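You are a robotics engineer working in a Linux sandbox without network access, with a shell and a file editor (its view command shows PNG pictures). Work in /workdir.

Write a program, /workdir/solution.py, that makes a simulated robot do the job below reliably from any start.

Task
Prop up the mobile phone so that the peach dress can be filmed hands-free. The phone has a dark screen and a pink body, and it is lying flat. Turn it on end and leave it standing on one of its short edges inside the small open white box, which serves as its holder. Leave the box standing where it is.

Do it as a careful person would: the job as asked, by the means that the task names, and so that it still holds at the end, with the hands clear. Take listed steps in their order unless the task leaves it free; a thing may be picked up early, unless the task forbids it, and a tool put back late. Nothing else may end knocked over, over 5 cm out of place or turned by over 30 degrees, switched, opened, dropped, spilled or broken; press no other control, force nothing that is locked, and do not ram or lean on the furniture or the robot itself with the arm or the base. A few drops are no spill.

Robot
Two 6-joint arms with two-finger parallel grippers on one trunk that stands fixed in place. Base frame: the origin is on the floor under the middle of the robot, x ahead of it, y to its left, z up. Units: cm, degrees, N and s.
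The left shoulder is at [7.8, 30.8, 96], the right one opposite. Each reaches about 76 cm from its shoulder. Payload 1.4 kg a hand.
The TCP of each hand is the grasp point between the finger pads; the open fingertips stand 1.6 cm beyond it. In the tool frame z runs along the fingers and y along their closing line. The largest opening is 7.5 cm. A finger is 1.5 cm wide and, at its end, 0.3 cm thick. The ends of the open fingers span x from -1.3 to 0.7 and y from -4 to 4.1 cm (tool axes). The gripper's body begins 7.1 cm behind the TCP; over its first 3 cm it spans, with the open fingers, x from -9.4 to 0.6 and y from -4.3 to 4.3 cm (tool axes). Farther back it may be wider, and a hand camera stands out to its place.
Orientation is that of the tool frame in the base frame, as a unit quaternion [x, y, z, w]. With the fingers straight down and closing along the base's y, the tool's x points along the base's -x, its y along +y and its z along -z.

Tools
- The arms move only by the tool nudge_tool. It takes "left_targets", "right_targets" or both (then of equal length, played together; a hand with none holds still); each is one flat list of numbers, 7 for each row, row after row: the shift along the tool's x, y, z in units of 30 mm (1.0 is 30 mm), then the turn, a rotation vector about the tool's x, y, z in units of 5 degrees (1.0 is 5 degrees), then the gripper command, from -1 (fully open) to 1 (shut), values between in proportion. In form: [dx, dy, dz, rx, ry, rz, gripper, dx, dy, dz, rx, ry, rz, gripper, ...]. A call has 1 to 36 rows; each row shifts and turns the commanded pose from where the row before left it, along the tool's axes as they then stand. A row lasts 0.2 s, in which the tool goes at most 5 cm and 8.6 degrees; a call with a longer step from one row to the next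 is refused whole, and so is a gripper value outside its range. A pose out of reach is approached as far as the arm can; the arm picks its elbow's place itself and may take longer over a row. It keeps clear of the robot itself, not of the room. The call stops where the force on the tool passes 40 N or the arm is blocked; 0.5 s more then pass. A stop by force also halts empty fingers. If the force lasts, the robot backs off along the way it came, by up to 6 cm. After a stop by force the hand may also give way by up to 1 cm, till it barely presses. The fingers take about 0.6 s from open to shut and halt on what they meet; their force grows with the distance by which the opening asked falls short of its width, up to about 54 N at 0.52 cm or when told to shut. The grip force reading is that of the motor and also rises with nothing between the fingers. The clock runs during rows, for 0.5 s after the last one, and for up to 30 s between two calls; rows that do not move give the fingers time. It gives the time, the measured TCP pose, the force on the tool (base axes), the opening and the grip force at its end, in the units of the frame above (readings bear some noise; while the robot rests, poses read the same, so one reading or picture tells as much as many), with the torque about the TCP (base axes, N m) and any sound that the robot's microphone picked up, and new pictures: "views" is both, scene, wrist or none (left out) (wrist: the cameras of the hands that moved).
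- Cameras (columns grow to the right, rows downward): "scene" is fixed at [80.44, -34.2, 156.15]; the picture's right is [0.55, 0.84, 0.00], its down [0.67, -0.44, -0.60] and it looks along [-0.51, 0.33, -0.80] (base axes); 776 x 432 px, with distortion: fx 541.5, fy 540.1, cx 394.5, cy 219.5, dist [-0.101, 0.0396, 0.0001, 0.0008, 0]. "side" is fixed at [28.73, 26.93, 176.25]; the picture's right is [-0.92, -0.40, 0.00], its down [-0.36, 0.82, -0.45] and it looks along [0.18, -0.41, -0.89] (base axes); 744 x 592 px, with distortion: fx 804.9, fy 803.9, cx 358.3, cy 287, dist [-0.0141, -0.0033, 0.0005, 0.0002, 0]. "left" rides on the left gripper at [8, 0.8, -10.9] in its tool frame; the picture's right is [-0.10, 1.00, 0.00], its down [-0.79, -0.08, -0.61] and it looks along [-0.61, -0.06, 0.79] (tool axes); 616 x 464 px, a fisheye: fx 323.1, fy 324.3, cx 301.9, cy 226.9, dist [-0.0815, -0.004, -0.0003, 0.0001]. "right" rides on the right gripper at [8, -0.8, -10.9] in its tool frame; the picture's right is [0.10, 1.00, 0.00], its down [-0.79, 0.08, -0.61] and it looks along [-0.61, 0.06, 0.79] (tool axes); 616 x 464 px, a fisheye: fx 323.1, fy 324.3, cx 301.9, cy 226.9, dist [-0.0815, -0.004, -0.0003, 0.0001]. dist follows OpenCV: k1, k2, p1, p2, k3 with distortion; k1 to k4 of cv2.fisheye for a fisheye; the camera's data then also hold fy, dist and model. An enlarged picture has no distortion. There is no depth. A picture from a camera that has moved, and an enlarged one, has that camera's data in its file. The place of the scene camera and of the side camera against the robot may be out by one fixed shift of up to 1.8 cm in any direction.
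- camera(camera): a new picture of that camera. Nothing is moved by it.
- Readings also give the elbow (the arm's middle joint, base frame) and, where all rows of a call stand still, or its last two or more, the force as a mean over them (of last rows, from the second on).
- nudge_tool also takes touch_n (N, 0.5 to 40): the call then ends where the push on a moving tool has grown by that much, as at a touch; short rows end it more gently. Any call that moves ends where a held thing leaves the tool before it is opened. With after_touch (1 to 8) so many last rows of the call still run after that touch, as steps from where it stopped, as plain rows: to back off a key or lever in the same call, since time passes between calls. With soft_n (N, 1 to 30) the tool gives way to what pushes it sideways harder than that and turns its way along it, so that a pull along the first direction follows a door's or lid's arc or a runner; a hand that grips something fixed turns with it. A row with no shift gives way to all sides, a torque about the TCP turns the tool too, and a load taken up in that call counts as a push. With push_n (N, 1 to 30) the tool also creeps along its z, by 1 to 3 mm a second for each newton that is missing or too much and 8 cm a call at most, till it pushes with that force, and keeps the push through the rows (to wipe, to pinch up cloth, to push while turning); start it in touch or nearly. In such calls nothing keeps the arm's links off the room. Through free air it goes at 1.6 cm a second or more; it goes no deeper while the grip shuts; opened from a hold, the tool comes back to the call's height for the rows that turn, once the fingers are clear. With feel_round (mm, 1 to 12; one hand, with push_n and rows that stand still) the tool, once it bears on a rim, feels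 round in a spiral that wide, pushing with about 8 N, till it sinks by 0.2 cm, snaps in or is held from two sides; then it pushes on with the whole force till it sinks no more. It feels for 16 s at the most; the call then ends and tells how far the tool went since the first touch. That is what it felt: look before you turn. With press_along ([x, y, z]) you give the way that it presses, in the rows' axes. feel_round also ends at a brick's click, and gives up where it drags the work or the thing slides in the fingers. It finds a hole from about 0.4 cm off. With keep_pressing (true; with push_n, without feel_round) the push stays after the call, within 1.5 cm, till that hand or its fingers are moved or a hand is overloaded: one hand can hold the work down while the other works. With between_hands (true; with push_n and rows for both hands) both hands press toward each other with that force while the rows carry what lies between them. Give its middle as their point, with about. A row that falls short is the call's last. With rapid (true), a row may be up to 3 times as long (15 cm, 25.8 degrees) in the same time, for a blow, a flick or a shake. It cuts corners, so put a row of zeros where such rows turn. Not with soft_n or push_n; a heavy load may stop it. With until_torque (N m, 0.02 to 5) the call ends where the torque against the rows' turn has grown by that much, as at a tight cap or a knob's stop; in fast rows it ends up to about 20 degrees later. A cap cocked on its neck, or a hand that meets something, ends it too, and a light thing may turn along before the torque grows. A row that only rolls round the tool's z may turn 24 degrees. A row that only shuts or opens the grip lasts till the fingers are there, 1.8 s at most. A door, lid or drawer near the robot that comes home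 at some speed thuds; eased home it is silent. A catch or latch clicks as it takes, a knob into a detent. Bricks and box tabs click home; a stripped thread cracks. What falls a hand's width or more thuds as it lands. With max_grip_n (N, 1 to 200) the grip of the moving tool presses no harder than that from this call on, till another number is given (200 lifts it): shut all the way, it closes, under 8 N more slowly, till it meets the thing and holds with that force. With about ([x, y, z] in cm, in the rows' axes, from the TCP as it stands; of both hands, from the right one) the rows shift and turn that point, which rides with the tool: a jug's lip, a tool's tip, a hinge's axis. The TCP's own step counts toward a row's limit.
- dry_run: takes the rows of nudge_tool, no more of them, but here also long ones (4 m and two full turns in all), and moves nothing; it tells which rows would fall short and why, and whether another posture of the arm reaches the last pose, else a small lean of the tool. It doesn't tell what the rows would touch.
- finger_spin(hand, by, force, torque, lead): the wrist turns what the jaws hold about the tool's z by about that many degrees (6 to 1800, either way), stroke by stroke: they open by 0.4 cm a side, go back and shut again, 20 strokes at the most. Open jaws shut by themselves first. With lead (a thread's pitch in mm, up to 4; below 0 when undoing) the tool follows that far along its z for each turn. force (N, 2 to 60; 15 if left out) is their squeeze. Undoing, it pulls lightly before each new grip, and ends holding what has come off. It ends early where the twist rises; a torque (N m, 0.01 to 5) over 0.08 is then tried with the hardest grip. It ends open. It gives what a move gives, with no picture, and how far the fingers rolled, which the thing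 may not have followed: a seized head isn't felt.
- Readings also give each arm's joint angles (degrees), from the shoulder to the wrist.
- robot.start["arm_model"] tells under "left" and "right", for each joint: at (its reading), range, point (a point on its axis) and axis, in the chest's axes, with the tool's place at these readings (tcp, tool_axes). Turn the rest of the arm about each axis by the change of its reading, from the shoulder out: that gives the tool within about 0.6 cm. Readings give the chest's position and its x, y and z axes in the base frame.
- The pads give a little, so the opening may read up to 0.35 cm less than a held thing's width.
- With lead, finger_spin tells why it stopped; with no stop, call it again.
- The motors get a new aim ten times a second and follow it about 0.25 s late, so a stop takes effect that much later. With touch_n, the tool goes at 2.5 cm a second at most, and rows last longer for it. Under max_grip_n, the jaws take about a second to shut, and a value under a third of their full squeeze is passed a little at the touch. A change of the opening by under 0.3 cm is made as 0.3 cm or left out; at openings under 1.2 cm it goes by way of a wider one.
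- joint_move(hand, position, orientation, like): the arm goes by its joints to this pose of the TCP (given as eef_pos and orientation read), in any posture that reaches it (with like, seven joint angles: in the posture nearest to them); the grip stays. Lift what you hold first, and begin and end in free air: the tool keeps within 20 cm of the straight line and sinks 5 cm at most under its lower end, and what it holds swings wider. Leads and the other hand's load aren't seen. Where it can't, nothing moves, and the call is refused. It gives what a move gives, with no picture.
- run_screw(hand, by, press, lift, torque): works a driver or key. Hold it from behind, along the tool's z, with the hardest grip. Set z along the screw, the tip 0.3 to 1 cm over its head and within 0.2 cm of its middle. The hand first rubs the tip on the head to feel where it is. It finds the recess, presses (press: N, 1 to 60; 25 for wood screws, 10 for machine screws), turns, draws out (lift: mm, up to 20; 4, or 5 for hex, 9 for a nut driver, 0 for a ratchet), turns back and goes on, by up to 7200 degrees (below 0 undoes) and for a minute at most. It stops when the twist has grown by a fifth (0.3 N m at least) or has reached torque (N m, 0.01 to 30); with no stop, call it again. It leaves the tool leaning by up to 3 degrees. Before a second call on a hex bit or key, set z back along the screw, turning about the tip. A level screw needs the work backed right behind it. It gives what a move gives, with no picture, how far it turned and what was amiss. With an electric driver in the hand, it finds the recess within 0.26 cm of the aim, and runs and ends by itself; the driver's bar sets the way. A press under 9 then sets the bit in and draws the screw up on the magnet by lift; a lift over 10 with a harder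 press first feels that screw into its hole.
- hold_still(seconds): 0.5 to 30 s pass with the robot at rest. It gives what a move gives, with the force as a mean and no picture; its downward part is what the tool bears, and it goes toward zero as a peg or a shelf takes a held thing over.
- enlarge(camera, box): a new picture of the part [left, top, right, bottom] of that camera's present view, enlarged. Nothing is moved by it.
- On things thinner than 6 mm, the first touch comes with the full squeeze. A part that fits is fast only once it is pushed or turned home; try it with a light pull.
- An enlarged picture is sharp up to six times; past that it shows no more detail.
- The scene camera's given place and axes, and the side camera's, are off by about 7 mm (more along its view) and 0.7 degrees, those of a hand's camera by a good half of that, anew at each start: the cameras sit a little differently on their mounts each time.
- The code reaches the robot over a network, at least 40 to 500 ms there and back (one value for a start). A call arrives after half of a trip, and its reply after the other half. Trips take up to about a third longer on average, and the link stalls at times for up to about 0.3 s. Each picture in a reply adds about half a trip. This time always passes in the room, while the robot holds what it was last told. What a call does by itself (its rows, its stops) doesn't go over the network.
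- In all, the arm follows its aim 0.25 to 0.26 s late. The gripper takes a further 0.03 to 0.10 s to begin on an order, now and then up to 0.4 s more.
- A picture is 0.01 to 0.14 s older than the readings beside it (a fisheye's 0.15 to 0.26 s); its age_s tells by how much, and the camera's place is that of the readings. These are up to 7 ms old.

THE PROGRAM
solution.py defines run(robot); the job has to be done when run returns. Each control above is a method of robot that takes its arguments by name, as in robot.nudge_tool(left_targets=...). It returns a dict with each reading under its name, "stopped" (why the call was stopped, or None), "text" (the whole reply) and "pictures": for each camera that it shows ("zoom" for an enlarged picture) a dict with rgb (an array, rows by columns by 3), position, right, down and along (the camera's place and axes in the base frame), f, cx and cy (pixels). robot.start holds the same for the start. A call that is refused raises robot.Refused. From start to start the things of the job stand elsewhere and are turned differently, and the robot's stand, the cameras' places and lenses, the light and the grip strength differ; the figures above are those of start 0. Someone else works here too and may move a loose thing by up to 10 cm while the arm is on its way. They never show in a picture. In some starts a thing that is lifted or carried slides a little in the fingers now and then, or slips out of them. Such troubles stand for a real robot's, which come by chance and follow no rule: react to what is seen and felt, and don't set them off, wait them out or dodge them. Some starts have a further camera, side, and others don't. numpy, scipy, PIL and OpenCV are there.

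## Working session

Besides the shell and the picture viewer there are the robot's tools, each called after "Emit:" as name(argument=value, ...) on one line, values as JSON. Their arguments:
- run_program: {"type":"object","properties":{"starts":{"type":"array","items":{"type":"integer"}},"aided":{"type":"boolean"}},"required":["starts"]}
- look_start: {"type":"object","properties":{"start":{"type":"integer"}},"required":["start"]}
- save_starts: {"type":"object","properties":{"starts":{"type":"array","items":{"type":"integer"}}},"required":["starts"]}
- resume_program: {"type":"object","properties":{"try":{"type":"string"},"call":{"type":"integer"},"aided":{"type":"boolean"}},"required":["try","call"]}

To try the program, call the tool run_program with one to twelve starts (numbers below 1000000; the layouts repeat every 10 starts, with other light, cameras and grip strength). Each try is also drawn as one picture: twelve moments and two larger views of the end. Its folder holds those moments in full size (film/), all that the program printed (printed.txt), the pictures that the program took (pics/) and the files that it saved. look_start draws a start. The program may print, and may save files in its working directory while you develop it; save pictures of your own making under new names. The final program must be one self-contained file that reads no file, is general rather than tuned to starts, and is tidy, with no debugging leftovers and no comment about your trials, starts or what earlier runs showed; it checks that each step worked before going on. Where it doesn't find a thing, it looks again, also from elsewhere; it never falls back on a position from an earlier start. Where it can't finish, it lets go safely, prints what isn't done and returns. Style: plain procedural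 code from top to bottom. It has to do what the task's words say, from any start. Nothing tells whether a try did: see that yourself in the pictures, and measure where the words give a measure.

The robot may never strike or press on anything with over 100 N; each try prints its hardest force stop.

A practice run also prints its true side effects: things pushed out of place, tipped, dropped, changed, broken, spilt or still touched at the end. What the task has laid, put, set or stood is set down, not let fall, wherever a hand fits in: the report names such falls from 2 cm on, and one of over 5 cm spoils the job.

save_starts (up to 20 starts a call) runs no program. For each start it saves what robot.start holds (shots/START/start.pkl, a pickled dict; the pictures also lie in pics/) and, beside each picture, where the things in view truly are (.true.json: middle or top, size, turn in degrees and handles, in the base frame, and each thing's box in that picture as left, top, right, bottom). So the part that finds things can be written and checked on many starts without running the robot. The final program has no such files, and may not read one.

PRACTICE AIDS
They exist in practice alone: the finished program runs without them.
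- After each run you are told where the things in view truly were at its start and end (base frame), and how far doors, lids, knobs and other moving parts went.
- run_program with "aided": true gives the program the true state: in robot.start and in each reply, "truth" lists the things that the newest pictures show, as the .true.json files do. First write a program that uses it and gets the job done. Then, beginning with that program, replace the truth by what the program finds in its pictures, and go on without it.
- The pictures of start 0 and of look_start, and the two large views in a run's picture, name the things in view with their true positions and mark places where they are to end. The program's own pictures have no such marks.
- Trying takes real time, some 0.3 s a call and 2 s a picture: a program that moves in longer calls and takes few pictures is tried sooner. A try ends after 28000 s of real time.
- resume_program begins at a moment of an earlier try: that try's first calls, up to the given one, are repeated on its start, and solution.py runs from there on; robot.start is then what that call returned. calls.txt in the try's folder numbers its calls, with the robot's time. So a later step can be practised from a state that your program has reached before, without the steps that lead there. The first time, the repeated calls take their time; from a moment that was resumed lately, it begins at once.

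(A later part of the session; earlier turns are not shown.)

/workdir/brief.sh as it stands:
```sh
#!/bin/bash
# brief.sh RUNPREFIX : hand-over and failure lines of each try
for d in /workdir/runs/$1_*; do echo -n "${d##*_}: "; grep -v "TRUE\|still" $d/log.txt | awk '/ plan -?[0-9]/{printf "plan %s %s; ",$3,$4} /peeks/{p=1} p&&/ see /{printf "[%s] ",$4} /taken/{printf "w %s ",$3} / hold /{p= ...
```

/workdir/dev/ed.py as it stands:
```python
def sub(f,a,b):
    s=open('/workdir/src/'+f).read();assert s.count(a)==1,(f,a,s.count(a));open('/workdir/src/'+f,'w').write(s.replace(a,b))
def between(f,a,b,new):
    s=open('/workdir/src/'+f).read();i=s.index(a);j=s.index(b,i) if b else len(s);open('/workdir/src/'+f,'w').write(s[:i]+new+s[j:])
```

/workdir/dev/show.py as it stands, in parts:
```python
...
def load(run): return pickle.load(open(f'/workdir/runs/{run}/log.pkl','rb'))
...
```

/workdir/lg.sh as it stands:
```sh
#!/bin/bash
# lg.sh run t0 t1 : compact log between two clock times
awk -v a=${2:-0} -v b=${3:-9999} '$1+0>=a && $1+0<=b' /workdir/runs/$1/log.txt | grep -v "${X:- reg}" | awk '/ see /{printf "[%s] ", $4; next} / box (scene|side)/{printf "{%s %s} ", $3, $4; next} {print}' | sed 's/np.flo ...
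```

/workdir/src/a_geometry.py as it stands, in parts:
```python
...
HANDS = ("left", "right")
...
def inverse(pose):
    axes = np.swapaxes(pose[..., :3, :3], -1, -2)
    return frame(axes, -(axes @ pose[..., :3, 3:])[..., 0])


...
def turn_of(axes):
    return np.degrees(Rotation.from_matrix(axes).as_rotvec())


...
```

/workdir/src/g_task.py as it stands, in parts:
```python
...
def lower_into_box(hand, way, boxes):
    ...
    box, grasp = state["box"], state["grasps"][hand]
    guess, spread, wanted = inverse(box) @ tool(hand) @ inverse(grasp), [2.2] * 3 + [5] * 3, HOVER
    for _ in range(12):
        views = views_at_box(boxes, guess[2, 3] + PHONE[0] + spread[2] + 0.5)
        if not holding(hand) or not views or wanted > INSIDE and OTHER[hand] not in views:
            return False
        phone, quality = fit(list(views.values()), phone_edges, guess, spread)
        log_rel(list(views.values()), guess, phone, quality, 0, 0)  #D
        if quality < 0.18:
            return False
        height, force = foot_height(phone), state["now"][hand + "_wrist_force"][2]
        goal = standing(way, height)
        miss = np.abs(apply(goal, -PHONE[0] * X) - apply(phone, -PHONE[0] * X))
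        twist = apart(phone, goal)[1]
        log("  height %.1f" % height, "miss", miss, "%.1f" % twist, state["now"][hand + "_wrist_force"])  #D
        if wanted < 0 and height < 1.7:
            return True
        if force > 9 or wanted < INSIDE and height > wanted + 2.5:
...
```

```bash
cd /workdir; X=' reg\|still\|travel\| rel' W=150 ./lg.sh 028_start62 14 135
```

```text
 16.0 mount left 0.74 [ 0.13 -0.08 -0.07] [ 0.07 0.06 -0.06]
[0.45] 16.0 plan [1. 0. 0.] [ 0.94 0. -0.34]
 16.0 roll ((2.466666666666667), np.int64(8))
 16.0 tips [3.6 6.02 7.94] along -6.88 spare 41 [-4.5, 0.7, -0.5]
[0.48] 21.1 tips [0.17 1.88 4.27] along -0.18 spare 39 [-0.3, 0.4, 0.7]
[0.49] 23.1 tips [1.03 0.58 2.87] along 0.06 spare 42 [-0.1, -0.1, 1.6]
[0.46] 25.4 tips [ 1. -1.41 0.91] along 0.17 spare 45 [-0.1, -0.5, 2.1]
[0.47] 27.3 tips [ 0.05 -1.66 0.67] along 0.32 spare 41 [-5.6, 3.5, -0.8]
[0.46] 29.4 tips [ 0.15 -3.19 -0.98] along -0.12 spare 41 [-4.9, 2.0, -0.2]
[0.45] 32.5 tips [-0.02 -2.95 -1.58] along -0.01 spare 24 [-6.4, 2.1, -1.8]
 34.7 shut 7.24
{scene 0.82} {side 0.77} [0.42] 37.7 meeting 0.9 [46.4 10.18 97.14] -60.0 1.0
 42.0 stopped left stopped in row 4 (left hand): the held thing left the tool; the commanded pose is now the measured one
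 43.1 FAILED the phone could not be passed to the other hand
{scene 0.82} {side 0.78} 49.4 phone scene 0.50 [55.2 5.45 83.52] [-0.01 -0. 1. ] 92.0 [1.16 0.03]
 49.4 phone side 0.52 [54.38 4.56 83.18] [-0. -0. 1.] 92.0 [0.68 0.01]
 49.4 plan -0.2 left [1. 0. 0.] [ 0.94 0. -0.34]
 62.6 mount left 0.75 [-0.03 -0. 0.04] [ 0.03 0.09 -0.02]
[0.45] 62.6 plan [-1. 0. 0.] [ 0.94 0. -0.34]
 62.6 roll ((2.2), np.int64(12))
 62.6 tips [4.12 5.75 7.6 ] along -11.38 spare 42 [-3.1, 0.5, -1.2]
[0.50] 68.8 tips [0.09 2.13 4.6 ] along 0.22 spare 31 [0.6, 0.3, 2.5]
[0.50] 70.5 tips [1.22 0.33 2.56] along -0.07 spare 35 [2.6, -0.7, 2.0]
[0.48] 72.6 tips [ 0.91 -1.15 1.21] along 0.15 spare 38 [-0.5, -0.2, 0.9]
[0.48] 74.5 tips [ 0.02 -1.25 1.14] along 0.39 spare 34 [-6.0, 1.7, -0.5]
[0.42] 76.8 tips [-0.04 -3.18 -0.9 ] along 0.00 spare 33 [-5.5, 2.3, -0.5]
[0.41] 79.0 tips [-0.02 -2.96 -1.33] along 0.01 spare 24 [-7.0, 3.5, -0.4]
 80.6 shut 7.24
 83.1 stopped left stopped in row 7 (left hand): the held thing left the tool; the commanded pose is now the measured one
 84.2 FAILED the phone could not be picked up
{scene 0.82} {side 0.78} 91.1 phone scene 0.54 [56.3 5.73 83.54] [-0. 0. 1.] 93.0 [1.19 0.04]
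 91.1 phone side 0.54 [55.48 4.85 83.15] [-0. -0. 1.] 94.0 [0.54 0.01]
 91.1 plan -0.4 left [1. 0. 0.] [ 0.94 0. -0.34]
104.5 mount left 0.75 [ 0.03 0. -0.04] [-0.03 0.04 0.01]
[0.45] 104.5 plan [1. 0. 0.] [ 0.94 0. -0.34]
104.5 roll ((2.2), np.int64(12))
104.5 tips [3.89 5.74 7.59] along -9.56 spare 41 [-5.2, 2.9, -1.3]
[0.49] 110.3 tips [0.21 2.19 4.65] along 0.35 spare 32 [0.9, 1.2, 1.2]
[0.49] 111.9 tips [1.17 0.41 2.65] along 0.01 spare 36 [2.6, -2.0, 1.5]
[0.47] 114.0 tips [ 0.9 -1.2 1.15] along 0.19 spare 39 [0.3, 0.0, 2.6]
[0.50] 116.0 tips [ 0.08 -1.36 1.01] along 0.45 spare 35 [-5.4, 1.5, 0.4]
[0.47] 118.2 tips [ 0.22 -2.83 -0.59] along -0.07 spare 34 [-6.9, 2.0, 0.9]
[0.45] 120.5 tips [ 0.08 -3.17 -1.62] along -0.02 spare 24 [-6.5, 2.8, 0.2]
122.4 shut 7.24
{scene 0.82} {side 0.77} [0.42] 125.4 meeting 1.0 [46.4 10.18 97.14] -60.0 1.0
```

```bash
cd /workdir/dev; python3 - <<'E'
from show import *
for run in ('028_start62','021_start44','027_start2'):
    L=load(run)
    for e in L:
        if e['cam'] in HANDS and e['grasps'][e['cam']] is not None and e['grasps'][e['cam']][0,3]<3 and e.get('fits'):
            g=inverse(e['fits'][0]['pose'])@e['tools'][e['cam']]
            print(run,e['n'],e['cam'],e['clock'],g[:3,3],turn_of((inverse(e['grasps'][e['cam']])@g)[:3,:3]), 'roll %.1f'%np.degrees(np.arcsin(g[2,1])))
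E
grep -n "" ../runs/028_start62/calls.txt | sed -n 22,45p | cut -c1-120
```

```text
028_start62 18 left 37.7 [ 0.99 -0.07 -0.24] [ 0.3  -0.05  0.16] roll 10.0
028_start62 55 left 125.4 [ 1.01 -0.09 -0.41] [-0.2   0.07 -0.03] roll 11.9
028_start62 56 left 139.0 [ 1.   -0.11 -0.42] [-0.19 -0.02  0.04] roll 12.1
021_start44 19 left 44.5 [-1.1  -0.18 -0.37] [-0.29 -0.01 -0.32] roll 18.3
021_start44 40 left 97.0 [-0.83 -0.26 -0.75] [ 0.49 -0.03 -0.09] roll 15.2
021_start44 41 left 112.9 [-0.81 -0.36 -0.91] [-2.72  0.83  1.85] roll 18.5
021_start44 45 left 137.2 [-0.86 -0.36 -0.96] [ 0.57 -3.21 -0.42] roll 17.8
021_start44 49 left 155.8 [-0.91 -0.36 -1.03] [-0.05 -2.25 -0.13] roll 17.8
027_start2 18 right 38.2 [-2.98  0.02  0.13] [ 7.16  1.23 -5.56] roll -21.7
027_start2 40 right 88.7 [-3.23 -0.09 -0.55] [0.23 0.05 0.05] roll -9.2
027_start2 41 right 95.3 [-3.14 -0.12 -0.64] [ 0.12 -3.87 -0.69] roll -9.7
22:22 32.5 s nudge_tool
23:23 32.6 s enlarge
24:24 34.7 s nudge_tool
25:25 37.7 s nudge_tool
26:26 37.8 s camera
27:27 38.0 s camera
28:28 38.8 s enlarge
29:29 39.6 s enlarge
30:30 39.8 s enlarge
31:31 42.0 s nudge_tool
32:32 43.1 s hold_still
33:33 49.4 s nudge_tool
34:34 49.5 s camera
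35:35 49.7 s camera
36:36 50.4 s enlarge
37:37 51.2 s enlarge
38:38 51.5 s enlarge
39:39 51.7 s enlarge
40:40 53.3 s enlarge
41:41 54.6 s enlarge
42:42 57.0 s nudge_tool
43:43 62.6 s nudge_tool
44:44 62.7 s enlarge
45:45 62.9 s enlarge
```

```bash
cd /workdir; cp solution.py /tmp/sol_dbg.py; cat > solution.py <<'E'
import numpy as np
def run(robot):
    r=robot.hold_still(seconds=10)
    print('still',r['left_opening'],r['left_gripper_force'],r['left_eef_pos'])
    from scipy.spatial.transform import Rotation as R
    A=R.from_quat(r['left_orientation']).as_matrix()
    for name,d,pace in (('slow',[-1,0.5,1],0.2),('back',[1,-0.5,-1],0.2),('fast',[-1,0.5,1],2.0),('fastback',[1,-0.5,-1],2.0),('faster',[-1,0.5,1],3.5),('fasterback',[1,-0.5,-1],3.5)):
        d=np.array(d)/1.5
        n=int(round(7/pace))
        row=[*(A.T@d*pace/3),0,0,0,1]
        r=robot.nudge_tool(left_targets=[float(x) for x in row*n])
        print(name,r['stopped'],r['left_opening'],r['left_gripper_force'],r['left_eef_pos'])
        if r['stopped']: break
E
```

```text
(no output)
```

Emit:
resume_program(try="028_start62", call=30)

```text
start 62: the program ran to its end; ended at 54 s after 2 calls; force stops 0; side effects: none; picture: runs/029_start62/film.png
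truly, at the start (base frame, cm): phone middle [54.0, 6.0, 84.6], turned -90.0 degrees; small gift box top [44.9, -18.2, 80.3], turned -76.0 degrees; small gift box middle [44.9, -18.2, 84.8], turned -76.0 degrees; glasses case lid middle [54.0, 6.0, 83.5], turned to -0.0 degrees (shut 0.0, open 105.0); record key middle [54.0, 0.2, 85.2], slid to -0.0 (shut 0.0, open 0.2); glasses case middle [54.0, 6.0, 81.0], turned -90.0 degrees; tape dispenser middle [52.0, -41.0, 83.6], turned -90.0 degrees
truly, at the end (base frame, cm): phone middle [53.0, 7.9, 84.6], turned -86.0 degrees; small gift box top [44.9, -18.2, 80.3], turned -76.0 degrees; glasses case lid middle [54.1, 6.0, 83.5], turned to -0.0 degrees (shut 0.0, open 105.0); record key middle [53.3, 2.1, 85.2], slid to -0.0 (shut 0.0, open 0.2); glasses case middle [54.1, 6.0, 81.0], turned -91.0 degrees; small gift box middle [44.9, -18.2, 84.8], turned -76.0 degrees; polish lid middle [73.0, -9.0, 81.5], turned -90.0 degrees; polish tin middle [73.0, -9.0, 80.8], turned -90.0 degrees; tape dispenser middle [52.0, -41.0, 83.6], turned -90.0 degrees; third bench drawer middle [60.8, -11.3, 67.3], slid to -0.0 (shut 0.0, open 34.0); polish dauber middle [72.0, -18.0, 83.7], turned -90.0 degrees; shoe brush middle [82.5, -15.0, 82.0], turned -85.0 degrees; second bench drawer middle [60.8, 39.2, 67.3], slid to 0.0 (shut 0.0, open 34.0)
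truly, parts that move: glasses case lid turns from 0 (shut) to 105 (open) degrees: -0 at the start, -0 to -0 on the way, -0 at the end; record key slides from 0 (shut) to 2 (open) mm: -0 at the start, -0 to -0 on the way, -0 at the end; third bench drawer slides from 0 (shut) to 340 (open) mm: -0 at the start, -0 to -0 on the way, -0 at the end; second bench drawer slides from 0 (shut) to 340 (open) mm: 0 at the start, 0 to 0 on the way, 0 at the end
still 7.24 54.8 [53.97, 6.29, 91.2]
slow stopped in row 14 (left hand): the held thing left the tool; the commanded pose is now the measured one 0.0 39.8 [52.73, 6.91, 92.88]
```

```bash
cd /workdir/dev; grep -h " rel " ../runs/02[1-8]*/log.txt | awk '{gsub(/[\[\]]/,""); for(i=1;i<=NF;i++) if($i=="centre") z=$(i+3); if(z<4.6 && z>2.9 && $0!~/moved 0. 0. 0. /) print $3}' | sort -n | head -12 | tr '\n' ' '; python3 - <<'E'
from ed import *
sub('g_task.py','''        if quality < 0.18:
''','''        if quality < (0.18 if wanted > 3 else 0.13):
''')
E
cd ..; ./build.sh; cp -r src /tmp/src_v17
```

```text
0.17 0.18 0.19 0.21 0.22 0.22 0.23 0.24 0.26 0.27 0.27 0.27 1201 /workdir/final.py
```

Emit:
run_program(starts=[63,64,65,66,67,68,69,70,71,72,74,76])

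```text
start 63: the program ran to its end; ended at 145 s after 88 calls; force stops 0; side effects: none; picture: runs/030_start63/film.png
truly, at the start (base frame, cm): phone middle [54.0, 11.0, 84.6], turned -90.0 degrees; small gift box top [52.6, -9.2, 80.3], turned -81.0 degrees; small gift box middle [52.6, -9.2, 84.8], turned -81.0 degrees; record key middle [54.0, 5.2, 85.2], slid to -0.0 (shut 0.0, open 0.2); glasses case lid middle [54.0, 11.0, 83.5], turned to -0.0 degrees (shut 0.0, open 105.0); tape dispenser middle [52.0, -36.0, 83.6], turned -90.0 degrees; glasses case middle [54.0, 11.0, 81.0], turned -90.0 degrees; third bench drawer middle [60.8, -6.3, 67.3], slid to -0.0 (shut 0.0, open 34.0); polish dauber middle [72.0, -13.0, 83.7], turned -90.0 degrees
truly, at the end (base frame, cm): phone middle [53.3, -10.0, 87.8], turned -88.0 degrees; small gift box top [52.6, -9.2, 80.3], turned -81.0 degrees; tape dispenser middle [52.0, -36.0, 83.6], turned -90.0 degrees; glasses case lid middle [54.0, 11.0, 83.5], turned to -0.0 degrees (shut 0.0, open 105.0); small gift box middle [52.6, -9.2, 84.8], turned -81.0 degrees; glasses case middle [54.0, 11.0, 81.0], turned -90.0 degrees
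truly, parts that move: record key slides from 0 (shut) to 2 (open) mm: -0 at the start, -0 to -0 on the way, -0 at the end; glasses case lid turns from 0 (shut) to 105 (open) degrees: -0 at the start, -0 to -0 on the way, -0 at the end; third bench drawer slides from 0 (shut) to 340 (open) mm: -0 at the start, -0 to -0 on the way, -0 at the end; second bench drawer slides from 0 (shut) to 340 (open) mm: 0 at the start, 0 to 0 on the way, 0 at the end
The phone stands in the box.

start 64: the program ran to its end; ended at 275 s after 197 calls; force stops 0; side effects: none; picture: runs/030_start64/film.png
truly, at the start (base frame, cm): phone middle [59.0, 11.0, 84.6], turned -90.0 degrees; small gift box top [52.8, -6.4, 80.3], turned 109.0 degrees; small gift box middle [52.8, -6.4, 84.8], turned 109.0 degrees; glasses case lid middle [59.0, 11.0, 83.5], turned to -0.0 degrees (shut 0.0, open 105.0); record key middle [59.0, 5.2, 85.2], slid to -0.0 (shut 0.0, open 0.2); glasses case middle [59.0, 11.0, 81.0], turned -90.0 degrees; tape dispenser middle [57.0, -36.0, 83.6], turned -90.0 degrees
truly, at the end (base frame, cm): phone middle [53.6, -7.1, 87.8], turned 119.0 degrees; small gift box top [52.8, -6.4, 80.3], turned 109.0 degrees; tape dispenser middle [57.0, -36.0, 83.6], turned -90.0 degrees; small gift box middle [52.8, -6.4, 84.8], turned 109.0 degrees; record key middle [53.4, -6.6, 82.0], slid to -0.0 (shut 0.0, open 0.2)
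truly, parts that move: glasses case lid turns from 0 (shut) to 105 (open) degrees: -0 at the start, -0 to -0 on the way, -0 at the end; record key slides from 0 (shut) to 2 (open) mm: -0 at the start, -0 to 0.4 on the way, -0 at the end; second bench drawer slides from 0 (shut) to 340 (open) mm: 0 at the start, 0 to 0 on the way, 0 at the end; third bench drawer slides from 0 (shut) to 340 (open) mm: -0 at the start, -0 to -0 on the way, -0 at the end
failed at 73
failed at 110
failed at 127
failed at 144
failed at 160
The phone stands in the box.

start 65: the program ran to its end; ended at 133 s after 88 calls; force stops 0; side effects: none; picture: runs/030_start65/film.png
truly, at the start (base frame, cm): phone middle [54.0, 11.0, 84.6], turned -90.0 degrees; small gift box top [47.6, -2.8, 80.3], turned 105.0 degrees; small gift box middle [47.6, -2.8, 84.8], turned 105.0 degrees; glasses case lid middle [54.0, 11.0, 83.5], turned to -0.0 degrees (shut 0.0, open 105.0); record key middle [54.0, 5.2, 85.2], slid to -0.0 (shut 0.0, open 0.2); glasses case middle [54.0, 11.0, 81.0], turned -90.0 degrees; tape dispenser middle [52.0, -36.0, 83.6], turned -90.0 degrees
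truly, at the end (base frame, cm): phone middle [48.2, -3.5, 87.8], turned -79.0 degrees; small gift box top [47.6, -2.8, 80.3], turned 105.0 degrees; tape dispenser middle [52.0, -36.0, 83.6], turned -90.0 degrees; glasses case lid middle [54.5, 11.1, 83.5], turned to 0.0 degrees (shut 0.0, open 105.0); glasses case middle [54.5, 11.1, 81.0], turned -90.0 degrees; small gift box middle [47.6, -2.8, 84.8], turned 105.0 degrees; record key middle [48.0, -2.9, 82.0], slid to -0.0 (shut 0.0, open 0.2)
truly, parts that move: glasses case lid turns from 0 (shut) to 105 (open) degrees: -0 at the start, -0 to -0 on the way, 0 at the end; record key slides from 0 (shut) to 2 (open) mm: -0 at the start, -0 to -0 on the way, -0 at the end; third bench drawer slides from 0 (shut) to 340 (open) mm: -0 at the start, -0 to -0 on the way, -0 at the end; second bench drawer slides from 0 (shut) to 340 (open) mm: 0 at the start, 0 to 0 on the way, 0 at the end
The phone stands in the box.

start 66: the program ran to its end; ended at 129 s after 84 calls; force stops 0; side effects: none; picture: runs/030_start66/film.png
truly, at the start (base frame, cm): phone middle [54.0, 1.0, 84.6], turned -90.0 degrees; small gift box top [49.1, -30.4, 80.3], turned 26.0 degrees; small gift box middle [49.1, -30.4, 84.8], turned 26.0 degrees; glasses case lid middle [54.0, 1.0, 83.5], turned to -0.0 degrees (shut 0.0, open 105.0); record key middle [54.0, -4.8, 85.2], slid to -0.0 (shut 0.0, open 0.2); glasses case middle [54.0, 1.0, 81.0], turned -90.0 degrees; tape dispenser middle [52.0, -46.0, 83.6], turned -90.0 degrees
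truly, at the end (base frame, cm): phone middle [47.5, -31.6, 87.8], turned 26.0 degrees; small gift box top [49.1, -30.4, 80.3], turned 26.0 degrees; small gift box middle [49.1, -30.4, 84.8], turned 26.0 degrees; tape dispenser middle [52.0, -46.0, 83.6], turned -90.0 degrees
truly, parts that move: glasses case lid turns from 0 (shut) to 105 (open) degrees: -0 at the start, -0 to -0 on the way, -0 at the end; record key slides from 0 (shut) to 2 (open) mm: -0 at the start, -0 to -0 on the way, -0 at the end; second bench drawer slides from 0 (shut) to 340 (open) mm: 0 at the start, 0 to 0 on the way, 0 at the end; third bench drawer slides from 0 (shut) to 340 (open) mm: -0 at the start, -0 to -0 on the way, -0 at the end
The phone stands in the box.

start 67: the program ran to its end; ended at 174 s after 108 calls; force stops 0; side effects: none; picture: runs/030_start67/film.png
truly, at the start (base frame, cm): phone middle [49.0, 6.0, 84.6], turned -90.0 degrees; small gift box top [48.8, -18.8, 80.3], turned 75.0 degrees; small gift box middle [48.8, -18.8, 84.8], turned 75.0 degrees; glasses case lid middle [49.0, 6.0, 83.5], turned to -0.0 degrees (shut 0.0, open 105.0); record key middle [49.0, 0.2, 85.2], slid to -0.0 (shut 0.0, open 0.2); tape dispenser middle [47.0, -41.0, 83.6], turned -90.0 degrees; glasses case middle [49.0, 6.0, 81.0], turned -90.0 degrees; polish dauber middle [67.0, -18.0, 83.7], turned -90.0 degrees; third bench drawer middle [55.8, -11.3, 67.3], slid to -0.0 (shut 0.0, open 34.0); polish lid middle [68.0, -9.0, 81.5], turned -90.0 degrees; polish tin middle [68.0, -9.0, 80.8], turned -90.0 degrees
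truly, at the end (base frame, cm): phone middle [48.8, -19.9, 87.8], turned -108.0 degrees; small gift box top [48.8, -18.8, 80.3], turned 75.0 degrees; tape dispenser middle [47.0, -41.0, 83.6], turned -90.0 degrees; small gift box middle [48.8, -18.8, 84.8], turned 75.0 degrees; record key middle [48.9, -19.3, 82.0], slid to -0.0 (shut 0.0, open 0.2); glasses case lid middle [49.0, 6.0, 83.5], turned to -0.0 degrees (shut 0.0, open 105.0); glasses case middle [49.0, 6.0, 81.0], turned -90.0 degrees; second bench drawer middle [55.8, 39.2, 67.3], slid to 0.0 (shut 0.0, open 34.0)
truly, parts that move: glasses case lid turns from 0 (shut) to 105 (open) degrees: -0 at the start, -0 to -0 on the way, -0 at the end; record key slides from 0 (shut) to 2 (open) mm: -0 at the start, -0 to -0 on the way, -0 at the end; third bench drawer slides from 0 (shut) to 340 (open) mm: -0 at the start, -0 to -0 on the way, -0 at the end; second bench drawer slides from 0 (shut) to 340 (open) mm: 0 at the start, 0 to 0 on the way, 0 at the end
failed at 43
The phone stands in the box.

start 68: the program ran to its end; ended at 207 s after 128 calls; force stops 0; side effects: none; picture: runs/030_start68/film.png
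truly, at the start (base frame, cm): phone middle [54.0, 6.0, 84.6], turned -90.0 degrees; small gift box top [46.2, -22.1, 80.3], turned -3.0 degrees; small gift box middle [46.2, -22.1, 84.8], turned -3.0 degrees; tape dispenser middle [52.0, -41.0, 83.6], turned -90.0 degrees; record key middle [54.0, 0.2, 85.2], slid to -0.0 (shut 0.0, open 0.2); glasses case lid middle [54.0, 6.0, 83.5], turned to -0.0 degrees (shut 0.0, open 105.0); glasses case middle [54.0, 6.0, 81.0], turned -90.0 degrees
truly, at the end (base frame, cm): phone middle [47.2, -22.1, 87.8], turned -23.0 degrees; small gift box top [46.3, -22.1, 80.3], turned -4.0 degrees; small gift box middle [46.3, -22.1, 84.8], turned -4.0 degrees; record key middle [46.6, -21.9, 82.0], slid to -0.0 (shut 0.0, open 0.2); tape dispenser middle [52.0, -41.0, 83.6], turned -90.0 degrees; glasses case lid middle [53.8, 6.1, 83.5], turned to -0.0 degrees (shut 0.0, open 105.0)
truly, parts that move: record key slides from 0 (shut) to 2 (open) mm: -0 at the start, -0 to -0 on the way, -0 at the end; glasses case lid turns from 0 (shut) to 105 (open) degrees: -0 at the start, -0 to -0 on the way, -0 at the end; second bench drawer slides from 0 (shut) to 340 (open) mm: 0 at the start, 0 to 0 on the way, 0 at the end; third bench drawer slides from 0 (shut) to 340 (open) mm: -0 at the start, -0 to -0 on the way, -0 at the end
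failed at 52
The phone stands in the box.

start 69: the program ran to its end; ended at 120 s after 89 calls; force stops 0; side effects: none; picture: runs/030_start69/film.png
truly, at the start (base frame, cm): phone middle [49.0, 1.0, 84.6], turned -90.0 degrees; small gift box top [48.0, -16.5, 80.3], turned 113.0 degrees; small gift box middle [48.0, -16.5, 84.8], turned 113.0 degrees; record key middle [49.0, -4.8, 85.2], slid to -0.0 (shut 0.0, open 0.2); glasses case lid middle [49.0, 1.0, 83.5], turned to -0.0 degrees (shut 0.0, open 105.0); glasses case middle [49.0, 1.0, 81.0], turned -90.0 degrees; tape dispenser middle [47.0, -46.0, 83.6], turned -90.0 degrees; polish dauber middle [67.0, -23.0, 83.7], turned -90.0 degrees; third bench drawer middle [55.8, -16.3, 67.3], slid to -0.0 (shut 0.0, open 34.0); polish lid middle [68.0, -14.0, 81.5], turned -90.0 degrees; polish tin middle [68.0, -14.0, 80.8], turned -90.0 degrees
truly, at the end (base frame, cm): phone middle [47.9, -15.5, 87.8], turned -77.0 degrees; small gift box top [48.0, -16.5, 80.3], turned 113.0 degrees; tape dispenser middle [47.0, -46.0, 83.6], turned -90.0 degrees; small gift box middle [48.0, -16.5, 84.8], turned 113.0 degrees; second bench drawer middle [55.8, 34.2, 67.3], slid to 0.0 (shut 0.0, open 34.0)
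truly, parts that move: record key slides from 0 (shut) to 2 (open) mm: -0 at the start, -0 to -0 on the way, -0 at the end; glasses case lid turns from 0 (shut) to 105 (open) degrees: -0 at the start, -0 to -0 on the way, -0 at the end; third bench drawer slides from 0 (shut) to 340 (open) mm: -0 at the start, -0 to -0 on the way, -0 at the end; second bench drawer slides from 0 (shut) to 340 (open) mm: 0 at the start, 0 to 0 on the way, 0 at the end
The phone stands in the box.

start 70: the program ran to its end; ended at 363 s after 224 calls; force stops 0; side effects: phone on the floor; phone key was changed; picture: runs/030_start70/film.png
truly, at the start (base frame, cm): phone middle [54.0, 6.0, 84.6], turned -90.0 degrees; small gift box top [44.9, -25.6, 80.3], turned -177.0 degrees; small gift box middle [44.9, -25.6, 84.8], turned -177.0 degrees; record key middle [54.0, 0.2, 85.2], slid to -0.0 (shut 0.0, open 0.2); glasses case lid middle [54.0, 6.0, 83.5], turned to -0.0 degrees (shut 0.0, open 105.0); tape dispenser middle [52.0, -41.0, 83.6], turned -90.0 degrees; glasses case middle [54.0, 6.0, 81.0], turned -90.0 degrees
truly, at the end (base frame, cm): phone middle [39.4, 12.2, 0.6], turned -154.0 degrees; small gift box top [44.9, -25.6, 80.3], turned -177.0 degrees; small gift box middle [44.9, -25.6, 84.8], turned -177.0 degrees; tape dispenser middle [52.0, -41.0, 83.6], turned -90.0 degrees
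truly, parts that move: record key slides from 0 (shut) to 2 (open) mm: -0 at the start, -0 to -0 on the way, -0 at the end; glasses case lid turns from 0 (shut) to 105 (open) degrees: -0 at the start, -0 to -0 on the way, -0 at the end; second bench drawer slides from 0 (shut) to 340 (open) mm: 0 at the start, 0 to 0 on the way, 0 at the end; third bench drawer slides from 0 (shut) to 340 (open) mm: -0 at the start, -0 to -0 on the way, -0 at the end
failed at 52
failed at 132
failed at 182
failed at 239
failed at 294
failed at 350
Not done: the phone does not stand in the box; the box or the phone is not in sight.

start 71: the program ran to its end; ended at 161 s after 83 calls; force stops 0; side effects: none; picture: runs/030_start71/film.png
truly, at the start (base frame, cm): phone middle [49.0, 1.0, 84.6], turned -90.0 degrees; small gift box top [40.9, -21.1, 80.3], turned 166.0 degrees; small gift box middle [40.9, -21.1, 84.8], turned 166.0 degrees; record key middle [49.0, -4.8, 85.2], slid to -0.0 (shut 0.0, open 0.2); glasses case lid middle [49.0, 1.0, 83.5], turned to -0.0 degrees (shut 0.0, open 105.0); tape dispenser middle [47.0, -46.0, 83.6], turned -90.0 degrees; glasses case middle [49.0, 1.0, 81.0], turned -90.0 degrees; polish dauber middle [67.0, -23.0, 83.7], turned -90.0 degrees; third bench drawer middle [55.8, -16.3, 67.3], slid to -0.0 (shut 0.0, open 34.0); polish lid middle [68.0, -14.0, 81.5], turned -90.0 degrees; polish tin middle [68.0, -14.0, 80.8], turned -90.0 degrees; second bench drawer middle [55.8, 34.2, 67.3], slid to 0.0 (shut 0.0, open 34.0)
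truly, at the end (base frame, cm): phone middle [39.0, -20.5, 87.8], turned -14.0 degrees; small gift box top [40.9, -21.1, 80.3], turned 166.0 degrees; small gift box middle [40.9, -21.1, 84.8], turned 166.0 degrees; record key middle [39.3, -20.6, 81.9], slid to -0.0 (shut 0.0, open 0.2); tape dispenser middle [47.0, -46.0, 83.6], turned -90.0 degrees; second bench drawer middle [55.8, 34.2, 67.3], slid to 0.0 (shut 0.0, open 34.0)
truly, parts that move: record key slides from 0 (shut) to 2 (open) mm: -0 at the start, -0 to -0 on the way, -0 at the end; glasses case lid turns from 0 (shut) to 105 (open) degrees: -0 at the start, -0 to -0 on the way, -0 at the end; third bench drawer slides from 0 (shut) to 340 (open) mm: -0 at the start, -0 to -0 on the way, -0 at the end; second bench drawer slides from 0 (shut) to 340 (open) mm: 0 at the start, 0 to 0 on the way, 0 at the end
The phone stands in the box.

start 72: the program ran to its end; ended at 122 s after 89 calls; force stops 0; side effects: none; picture: runs/030_start72/film.png
truly, at the start (base frame, cm): phone middle [54.0, 6.0, 84.6], turned -90.0 degrees; small gift box top [44.9, -18.2, 80.3], turned -76.0 degrees; small gift box middle [44.9, -18.2, 84.8], turned -76.0 degrees; record key middle [54.0, 0.2, 85.2], slid to -0.0 (shut 0.0, open 0.2); tape dispenser middle [52.0, -41.0, 83.6], turned -90.0 degrees; glasses case lid middle [54.0, 6.0, 83.5], turned to -0.0 degrees (shut 0.0, open 105.0); glasses case middle [54.0, 6.0, 81.0], turned -90.0 degrees
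truly, at the end (base frame, cm): phone middle [45.7, -18.9, 87.8], turned -111.0 degrees; small gift box top [44.9, -18.2, 80.3], turned -76.0 degrees; small gift box middle [44.9, -18.2, 84.8], turned -76.0 degrees; tape dispenser middle [52.0, -41.0, 83.6], turned -90.0 degrees; glasses case lid middle [54.4, 6.0, 83.5], turned to -0.0 degrees (shut 0.0, open 105.0)
truly, parts that move: record key slides from 0 (shut) to 2 (open) mm: -0 at the start, -0 to -0 on the way, -0 at the end; glasses case lid turns from 0 (shut) to 105 (open) degrees: -0 at the start, -0 to -0 on the way, -0 at the end; second bench drawer slides from 0 (shut) to 340 (open) mm: 0 at the start, 0 to 0 on the way, 0 at the end; third bench drawer slides from 0 (shut) to 340 (open) mm: -0 at the start, -0 to -0 on the way, -0 at the end
The phone stands in the box.

start 74: the program ran to its end; ended at 157 s after 88 calls; force stops 0; side effects: none; picture: runs/030_start74/film.png
truly, at the start (base frame, cm): phone middle [59.0, 11.0, 84.6], turned -90.0 degrees; small gift box top [52.8, -6.4, 80.3], turned 109.0 degrees; small gift box middle [52.8, -6.4, 84.8], turned 109.0 degrees; record key middle [59.0, 5.2, 85.2], slid to -0.0 (shut 0.0, open 0.2); glasses case lid middle [59.0, 11.0, 83.5], turned to -0.0 degrees (shut 0.0, open 105.0); glasses case middle [59.0, 11.0, 81.0], turned -90.0 degrees; tape dispenser middle [57.0, -36.0, 83.6], turned -90.0 degrees
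truly, at the end (base frame, cm): phone middle [52.8, -4.3, 87.8], turned -71.0 degrees; small gift box top [52.8, -6.4, 80.3], turned 109.0 degrees; tape dispenser middle [57.0, -36.0, 83.6], turned -90.0 degrees; small gift box middle [52.8, -6.4, 84.8], turned 109.0 degrees
truly, parts that move: record key slides from 0 (shut) to 2 (open) mm: -0 at the start, -0 to -0 on the way, -0 at the end; glasses case lid turns from 0 (shut) to 105 (open) degrees: -0 at the start, -0 to -0 on the way, -0 at the end; second bench drawer slides from 0 (shut) to 340 (open) mm: 0 at the start, 0 to 0 on the way, 0 at the end; third bench drawer slides from 0 (shut) to 340 (open) mm: -0 at the start, -0 to -0 on the way, -0 at the end
The phone stands in the box.

start 76: the program ran to its end; ended at 162 s after 88 calls; force stops 0; side effects: none; picture: runs/030_start76/film.png
truly, at the start (base frame, cm): phone middle [54.0, 1.0, 84.6], turned -90.0 degrees; small gift box top [49.1, -30.4, 80.3], turned 26.0 degrees; small gift box middle [49.1, -30.4, 84.8], turned 26.0 degrees; tape dispenser middle [52.0, -46.0, 83.6], turned -90.0 degrees; record key middle [54.0, -4.8, 85.2], slid to -0.0 (shut 0.0, open 0.2); glasses case lid middle [54.0, 1.0, 83.5], turned to -0.0 degrees (shut 0.0, open 105.0); glasses case middle [54.0, 1.0, 81.0], turned -90.0 degrees; second bench drawer middle [60.8, 34.2, 67.3], slid to 0.0 (shut 0.0, open 34.0)
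truly, at the end (base frame, cm): phone middle [47.5, -31.4, 87.8], turned 25.0 degrees; small gift box top [49.1, -30.4, 80.3], turned 26.0 degrees; small gift box middle [49.1, -30.4, 84.8], turned 26.0 degrees; tape dispenser middle [52.0, -46.0, 83.6], turned -90.0 degrees
truly, parts that move: record key slides from 0 (shut) to 2 (open) mm: -0 at the start, -0 to -0 on the way, -0 at the end; glasses case lid turns from 0 (shut) to 105 (open) degrees: -0 at the start, -0 to -0 on the way, 0 at the end; second bench drawer slides from 0 (shut) to 340 (open) mm: 0 at the start, 0 to 0 on the way, 0 at the end; third bench drawer slides from 0 (shut) to 340 (open) mm: -0 at the start, -0 to -0 on the way, -0 at the end
The phone stands in the box.
```

```bash
cd /workdir; ./brief.sh 030 | grep FAIL | cut -c1-620; X=' reg\|still\|tips\| rel' W=150 ./lg.sh 030_start70 30 85; sed -n 28,48p runs/030_start70/calls.txt | tr '\n' ';'
```

```text
start64: plan -1.2 left; [0.46] [0.37] [0.45] [0.60] w 1.98 FAIL@73.3 be passed to; plan 1.5 left; FAIL@109.8 be picked up; plan 0.3 left; FAIL@127.0 be picked up; plan -0.2 left; FAIL@143.6 be picked up; plan -0.3 left; FAIL@160.5 be picked up; plan -0.7 left; [0.55] [0.57] [0.53] [0.45] w 1.04 [0.44] hold 5.05; STOP(left , approached as far as the arm can: row 8 (row 8: joint) put 1.6(0,-4); 
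start67: plan 0.7 left; STOP(left stopped in row 10 (left hand): the held thing left the ) FAIL@42.6 be picked up; plan 0.7 left; [0.36] [0.32] w 1.05 [0.30] hold 5.07; put 3.2(0,-4); 
start68: plan 0.3 left; STOP(left stopped in row 5 (left hand): the held thing left the t) FAIL@52.4 be passed to; plan 0.3 left; [0.37] [0.41] [0.36] [0.45] w 1.04 [0.40] hold 5.6; put 2.9(-12,-4); STOP(right , approached as far as the arm can: row 12 (row 12: jo) 
start70: plan 0.1 left; STOP(left stopped in row 9 (left hand): the held thing left the t) FAIL@52.3 be passed to; plan 1.3 left; STOP(left stopped in row 12 (left hand): the held thing left the ) FAIL@131.7 be picked up; FAIL@182.0 phone is not; FAIL@239.1 phone is not; FAIL@294.5 phone is not; FAIL@350.1 phone is not; 
[0.50] [0.48] [0.44] [0.44] [0.44] 42.0 shut 7.25
{scene 0.45} {side 0.77} [0.44] 45.0 meeting 0.6 [48. 8.57 93.66] 50.0 1.0
 45.0 travel left -0.4 6 0 26
 51.2 stopped left stopped in row 9 (left hand): the held thing left the tool; the commanded pose is now the measured one
 52.3 FAILED the phone could not be passed to the other hand
 52.3 travel left 0.0 0 0 26
{scene 0.77} {side 0.77} 58.4 phone scene 0.49 [38.26 12.85 80.31] [ 0.02 -0.01 1. ] 130.0 [0.73 0.01]
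 58.4 phone side 0.45 [40.39 11.94 79.29] [-0. -0. 1.] 130.0 [1.04 0.02]
 58.4 plan 1.3 left [-3. 0. 0.] [1. 0. 0.]
 69.6 travel left -0.0 0 0 17
 73.8 mount left 0.49 [-0.03 0. 0.09] [-0.13 -0.01 0.09]
[0.42] 73.8 plan [-3. 0. 0.] [1. 0. 0.]
 73.8 roll ((3.0), np.int64(0))
[0.40] [0.39] 
28 45.1 s camera;29 45.3 s camera;30 46.4 s enlarge;31 47.5 s enlarge;32 47.8 s enlarge;33 51.2 s nudge_tool;34 52.3 s hold_still;35 58.4 s nudge_tool;36 58.5 s camera;37 58.7 s camera;38 59.7 s enlarge;39 60.8 s enlarge;40 61.1 s enlarge;41 61.3 s enlarge;42 63.7 s enlarge;43 65.5 s enlarge;44 69.6 s nudge_tool;45 73.8 s nudge_tool;46 74.0 s enlarge;47 74.2 s enlarge;48 81.8 s nudge_tool;
```

View /workdir/runs/030_start70/film.png

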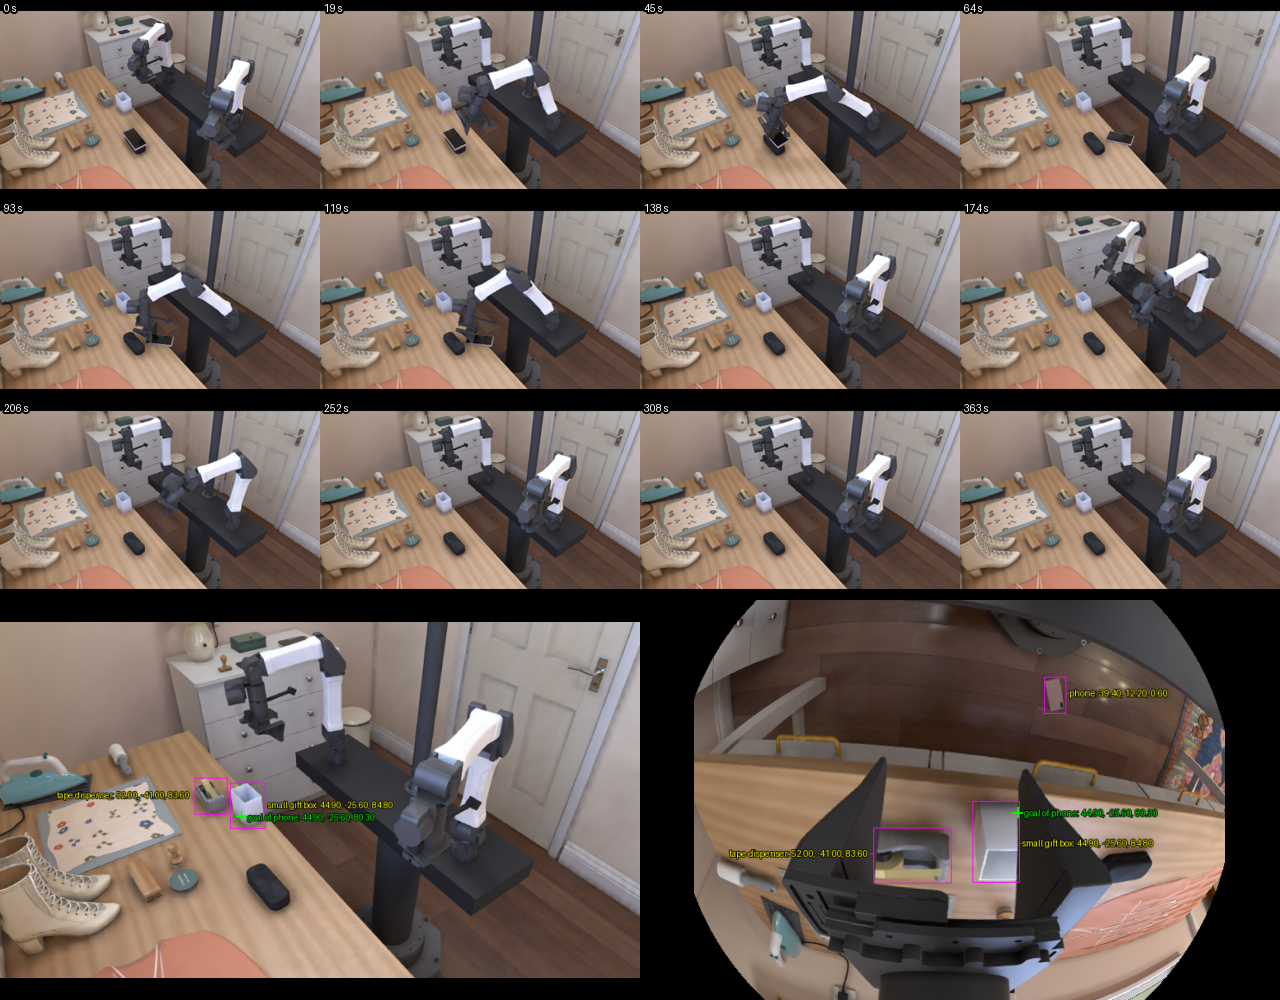

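```bash
cd /workdir; X=' reg\|still\| rel' W=110 ./lg.sh 030_start70 73 132 | cut -c1-90; echo; X=' reg\|still\| rel' W=130 ./lg.sh 030_start64 40 200 | grep -v "travel\|roll\|mount" | cut -c1-125
```

```text
 73.8 mount left 0.49 [-0.03 0. 0.09] [-0.13 -0.01 0.09]
[0.42] 73.8 plan [-3. 0. 0.] [1. 0. 0.]
 73.8 roll ((3.0), np.int64(0))
 73.8 tips [ 1.58 9.6 11.14] along -11.81 spare 26 [-0.4, 1.5, 0.1]
[0.40] 81.8 tips [1.81 1.32 2.85] along 0.24 spare 28 [0.7, -0.7, 1.6]
[0.39] 84.1 tips [ 1.48 -0.81 0.59] along 0.21 spare 32 [-0.5, -0.2, 2.5]
[0.41] 86.0 tips [ 0.54 -1.18 0.19] along -0.06 spare 32 [-6.9, 3.0, 0.9]
[0.42] 87.8 tips [ 0.43 -1.06 0.16] along -0.12 spare 31 [-6.8, 2.4, -0.2]
[0.42] 89.6 tips [ 0.31 -0.93 0.15] along -0.21 spare 30 [-7.3, 2.5, -0.6]
[0.40] 91.4 tips [ 0.13 -0.45 0.74] along 0.04 spare 29 [-4.0, 2.1, -1.1]
[0.44] 93.0 tips [ 0.17 -0.27 0.92] along 0.20 spare 29 [-5.4, 1.8, -0.1]
[0.43] 95.7 tips [0.27 0.39 1.92] along -0.06 spare 27 [4.5, -2.8, 0.1]
[0.42] 98.1 tips [0.93 0.94 2.46] along -0.20 spare 27 [3.7, -3.4, 0.3]
[0.40] 100.3 tips [1.1 0.12 1.58] along 0.09 spare 30 [-4.3, 3.7, -0.1]
[0.40] 102.0 tips [ 1.18 -0.82 0.57] along 0.08 spare 30 [-3.5, 2.4, 0.0]
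[0.43] 106.4 plan [-3. 0. 0.] [ 0.98 0. -0.17]
106.4 roll ((3.0), np.int64(0))
106.4 tips [ 3.17 8.58 10.03] along -8.14 spare 24 [3.6, -1.4, 0.4]
[0.40] 113.0 tips [2.41 2. 3.31] along 0.02 spare 43 [-0.6, -0.3, 1.3]
[0.43] 114.9 tips [1.18 0.84 2.21] along 0.03 spare 44 [-1.0, 0.4, 1.6]
[0.39] 117.1 tips [ 1.04 -0.76 0.62] along 0.06 spare 46 [-0.2, -0.6, 0.6]
[0.41] 119.0 tips [ 0.18 -0.82 0.54] along -0.05 spare 46 [-5.2, 1.8, 1.1]
[0.40] 120.6 tips [ 0.02 -0.81 0.56] along 0.04 spare 46 [-5.3, 1.5, 0.6]
[0.41] 122.3 tips [ 0.01 -0.85 -0.42] along 0.03 spare 44 [-4.8, 1.5, 0.6]
[0.41] 123.9 tips [ 0.01 -0.87 -0.49] along 0.00 spare 44 [-4.9, 2.5, 3.1]
[0.42] 125.4 tips [ 0.02 -0.86 -0.85] along -0.04 spare 43 [-5.3, 1.4, 2.1]
127.0 shut 7.25
130.6 stopped left stopped in row 12 (left hand): the held thing left the tool; the comman
131.7 FAILED the phone could not be picked up
131.7 travel left 0.0 0 0 25

[0.38] 46.2 peeks [(-0.6, 20, 20), (-0.9, 20, 0), (-3.4, 28, 0)]
[0.46] [0.37] 55.6 peeks [(-0.6, 20, 0), (-1.3, 20, 20), (-2.2, 28, 0)]
[0.45] [0.60] 68.6 taken 1.98 [0.1, 0.1, -0.6]
 73.3 FAILED the phone could not be passed to the other hand
{scene 0.77} {side 0.74} 88.5 phone scene 0.50 [50.2 24.17 80.21] [ 0. 0.03 -1. ] 176.0 [ 1.26 -0.05]
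 88.5 phone side 0.45 [51.65 24.31 78.47] [ 0.04 -0.03 -1. ] 175.0 [ 1.18 -0.01]
 88.5 plan 1.5 left [-1. 0. 0.] [0.98 0. 0.17]
[0.35] 100.3 plan [-1. 0. 0.] [0.98 0. 0.17]
100.3 tips [ 1.15 8.83 10.18] along 10.27 spare 32 [-2.0, 1.3, -0.2]
[0.10] [0.13] 109.8 FAILED the phone could not be picked up
{scene 0.76} {side 0.73} 114.9 phone scene 0.52 [56.84 25.32 80.1 ] [ 0. 0.03 -1. ] 176.0 [ 1.23 -0.03]
114.9 phone side 0.38 [58.08 25.09 79.44] [-0.02 -0.06 -1. ] 176.0 [ 1.18 -0.01]
114.9 plan 0.3 left [1. 0. 0.] [0.94 0. 0.34]
[0.30] 127.0 FAILED the phone could not be picked up
{scene 0.76} {side 0.74} 132.2 phone scene 0.52 [56.84 25.32 80.09] [ 0. 0.03 -1. ] 176.0 [ 1.25 -0.03]
132.2 phone side 0.38 [58.08 25.09 79.47] [-0.02 -0.06 -1. ] 176.0 [ 1.2 -0.01]
132.2 plan -0.2 left [1. 0. 0.] [0.94 0. 0.34]
[0.29] 143.6 FAILED the phone could not be picked up
{scene 0.76} {side 0.74} 149.2 phone scene 0.52 [56.84 25.32 80.1 ] [ 0. 0.03 -1. ] 176.0 [ 1.25 -0.02]
149.2 phone side 0.38 [58.15 25.14 79.29] [-0.01 -0.06 -1. ] 176.0 [ 1.21 -0.01]
149.2 plan -0.3 left [-1. 0. 0.] [0.87 0. 0.5 ]
[0.27] 160.5 FAILED the phone could not be picked up
{scene 0.76} {side 0.74} 166.1 phone scene 0.52 [56.84 25.32 80.1 ] [ 0.01 0.03 -1. ] 176.0 [ 1.22 -0.02]
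166.1 phone side 0.37 [58.07 25.09 79.46] [-0.02 -0.06 -1. ] 176.0 [ 1.21 -0.01]
166.1 plan -0.7 left [1. 0. 0.] [0.94 0. 0.34]
[0.31] 177.1 plan [-1. 0. 0.] [0.87 0. 0.5 ]
177.1 tips [-1.07 9.79 8.53] along -13.20 spare 45 [-1.9, -0.2, 0.7]
[0.26] 182.8 tips [2.34 0.32 1.49] along -0.61 spare 30 [0.4, 0.5, 1.6]
[0.26] 185.2 tips [1.82 0.55 1.99] along -0.27 spare 27 [-2.6, 0.9, 0.1]
[0.25] 187.1 tips [ 0.78 -0.37 1.1 ] along 0.00 spare 27 [-0.1, -0.1, 1.5]
[0.28] 188.8 tips [-0.02 -0.52 1. ] along 0.05 spare 28 [0.4, -0.8, 1.5]
[0.32] 190.6 tips [ 0.03 -0.88 -0.51] along 0.16 spare 29 [1.1, -0.8, 2.0]
[0.31] 191.9 tips [ 0.04 -0.94 -0.95] along 0.05 spare 29 [0.6, -1.8, 1.3]
193.8 shut 7.23
{scene 0.77} {side 0.74} [0.36] 196.8 meeting 0.8 [50.87 11.08 93.57] -60.0 1.0
```

```bash
cd /workdir/dev; python3 - <<'E'
from show import *
L=load('030_start64')
print([(e['n'],e['cam'],e['clock']) for e in L if e['cam'] in HANDS and 44<e['clock']<130])
E
sed -n 36,62p ../runs/030_start64/calls.txt | tr '\n' ';'; X=' reg\|still\| rel' W=130 ../lg.sh 030_start64 36 74 | cut -c1-125;  grep " see " ../runs/030_start64/log.txt | awk '$1>40 && $1<130' | cut -c1-90
```

```text
[(16, 'left', 46.2), (17, 'right', 55.6), (18, 'right', 55.6), (19, 'left', 55.6), (20, 'right', 59.6), (21, 'right', 59.6), (22, 'right', 64.1), (31, 'left', 100.3), (32, 'left', 100.3), (33, 'left', 105.6), (34, 'left', 109.8), (43, 'left', 127.0), (44, 'left', 127.0)]
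36 59.7 s enlarge;37 59.9 s enlarge;38 64.1 s nudge_tool;39 64.1 s enlarge;40 67.0 s nudge_tool;41 68.6 s nudge_tool;42 69.8 s nudge_tool;43 72.1 s nudge_tool;44 73.3 s nudge_tool;45 78.9 s nudge_tool;46 86.7 s nudge_tool;47 88.5 s nudge_tool;48 88.5 s camera;49 88.6 s camera;50 89.5 s enlarge;51 90.6 s enlarge;52 90.8 s enlarge;53 91.0 s enlarge;54 93.1 s enlarge;55 94.8 s enlarge;56 96.9 s nudge_tool;57 100.3 s nudge_tool;58 100.3 s enlarge;59 100.5 s enlarge;60 105.6 s nudge_tool;61 105.7 s enlarge;62 109.8 s nudge_tool;{scene 0.77} {side 0.74} [0.32] 36.4 meeting -0.4 [51.87 14.43 92.6 ] 60.0 -1.0
 36.4 travel left -0.5 10 0 23
[0.38] 46.2 peeks [(-0.6, 20, 20), (-0.9, 20, 0), (-3.4, 28, 0)]
 46.2 travel right 0.0 0 0 39
 55.6 mount right 0.59 [0.14 0.09 0.39] [ 0.26 -0.1 -0.15]
[0.46] [0.37] 55.6 peeks [(-0.6, 20, 0), (-1.3, 20, 20), (-2.2, 28, 0)]
 55.6 travel right -0.3 0 6 5
 59.6 mount right 0.69 [-0. 0. 0.01] [ 0.1 -0.1 -0.04]
[0.45] [0.60] 68.6 taken 1.98 [0.1, 0.1, -0.6]
 73.3 FAILED the phone could not be passed to the other hand
 73.3 travel left -0.0 0 0 24
 46.2 see left 0.38 [ 0.08 -0.02 -0.19] [10.66  5.09 -2.86]
 55.6 see right 0.46 [1.71 0.35 3.79] [-1.84 11.33 -0.21]
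 55.6 see left 0.37 [-0.   -0.01 -0.03] [0.11 0.04 0.04]
 59.6 see right 0.45 [ 0.08 -0.08  0.19] [-0.16 -0.68 -0.23]
 64.1 see right 0.60 [ 0.85 -0.08 -0.47] [ 1.63 -1.58  0.78]
100.3 see left 0.35 [ 0.88 -0.16  1.26] [0.12 4.82 1.93]
105.6 see left 0.10 [-0.67  1.07  0.1 ] [-0.77  0.01 -0.39]
109.8 see left 0.13 [-1.89  1.79  0.07] [ 1.66 -0.64 -0.65]
127.0 see left 0.30 [ 0.59 -0.4   2.08] [0.28 4.98 1.68]
```

```bash
cd /workdir/dev; python3 show.py 3 400 030_start64:16,21,22,32,33,44
```

```text
(no output)
```

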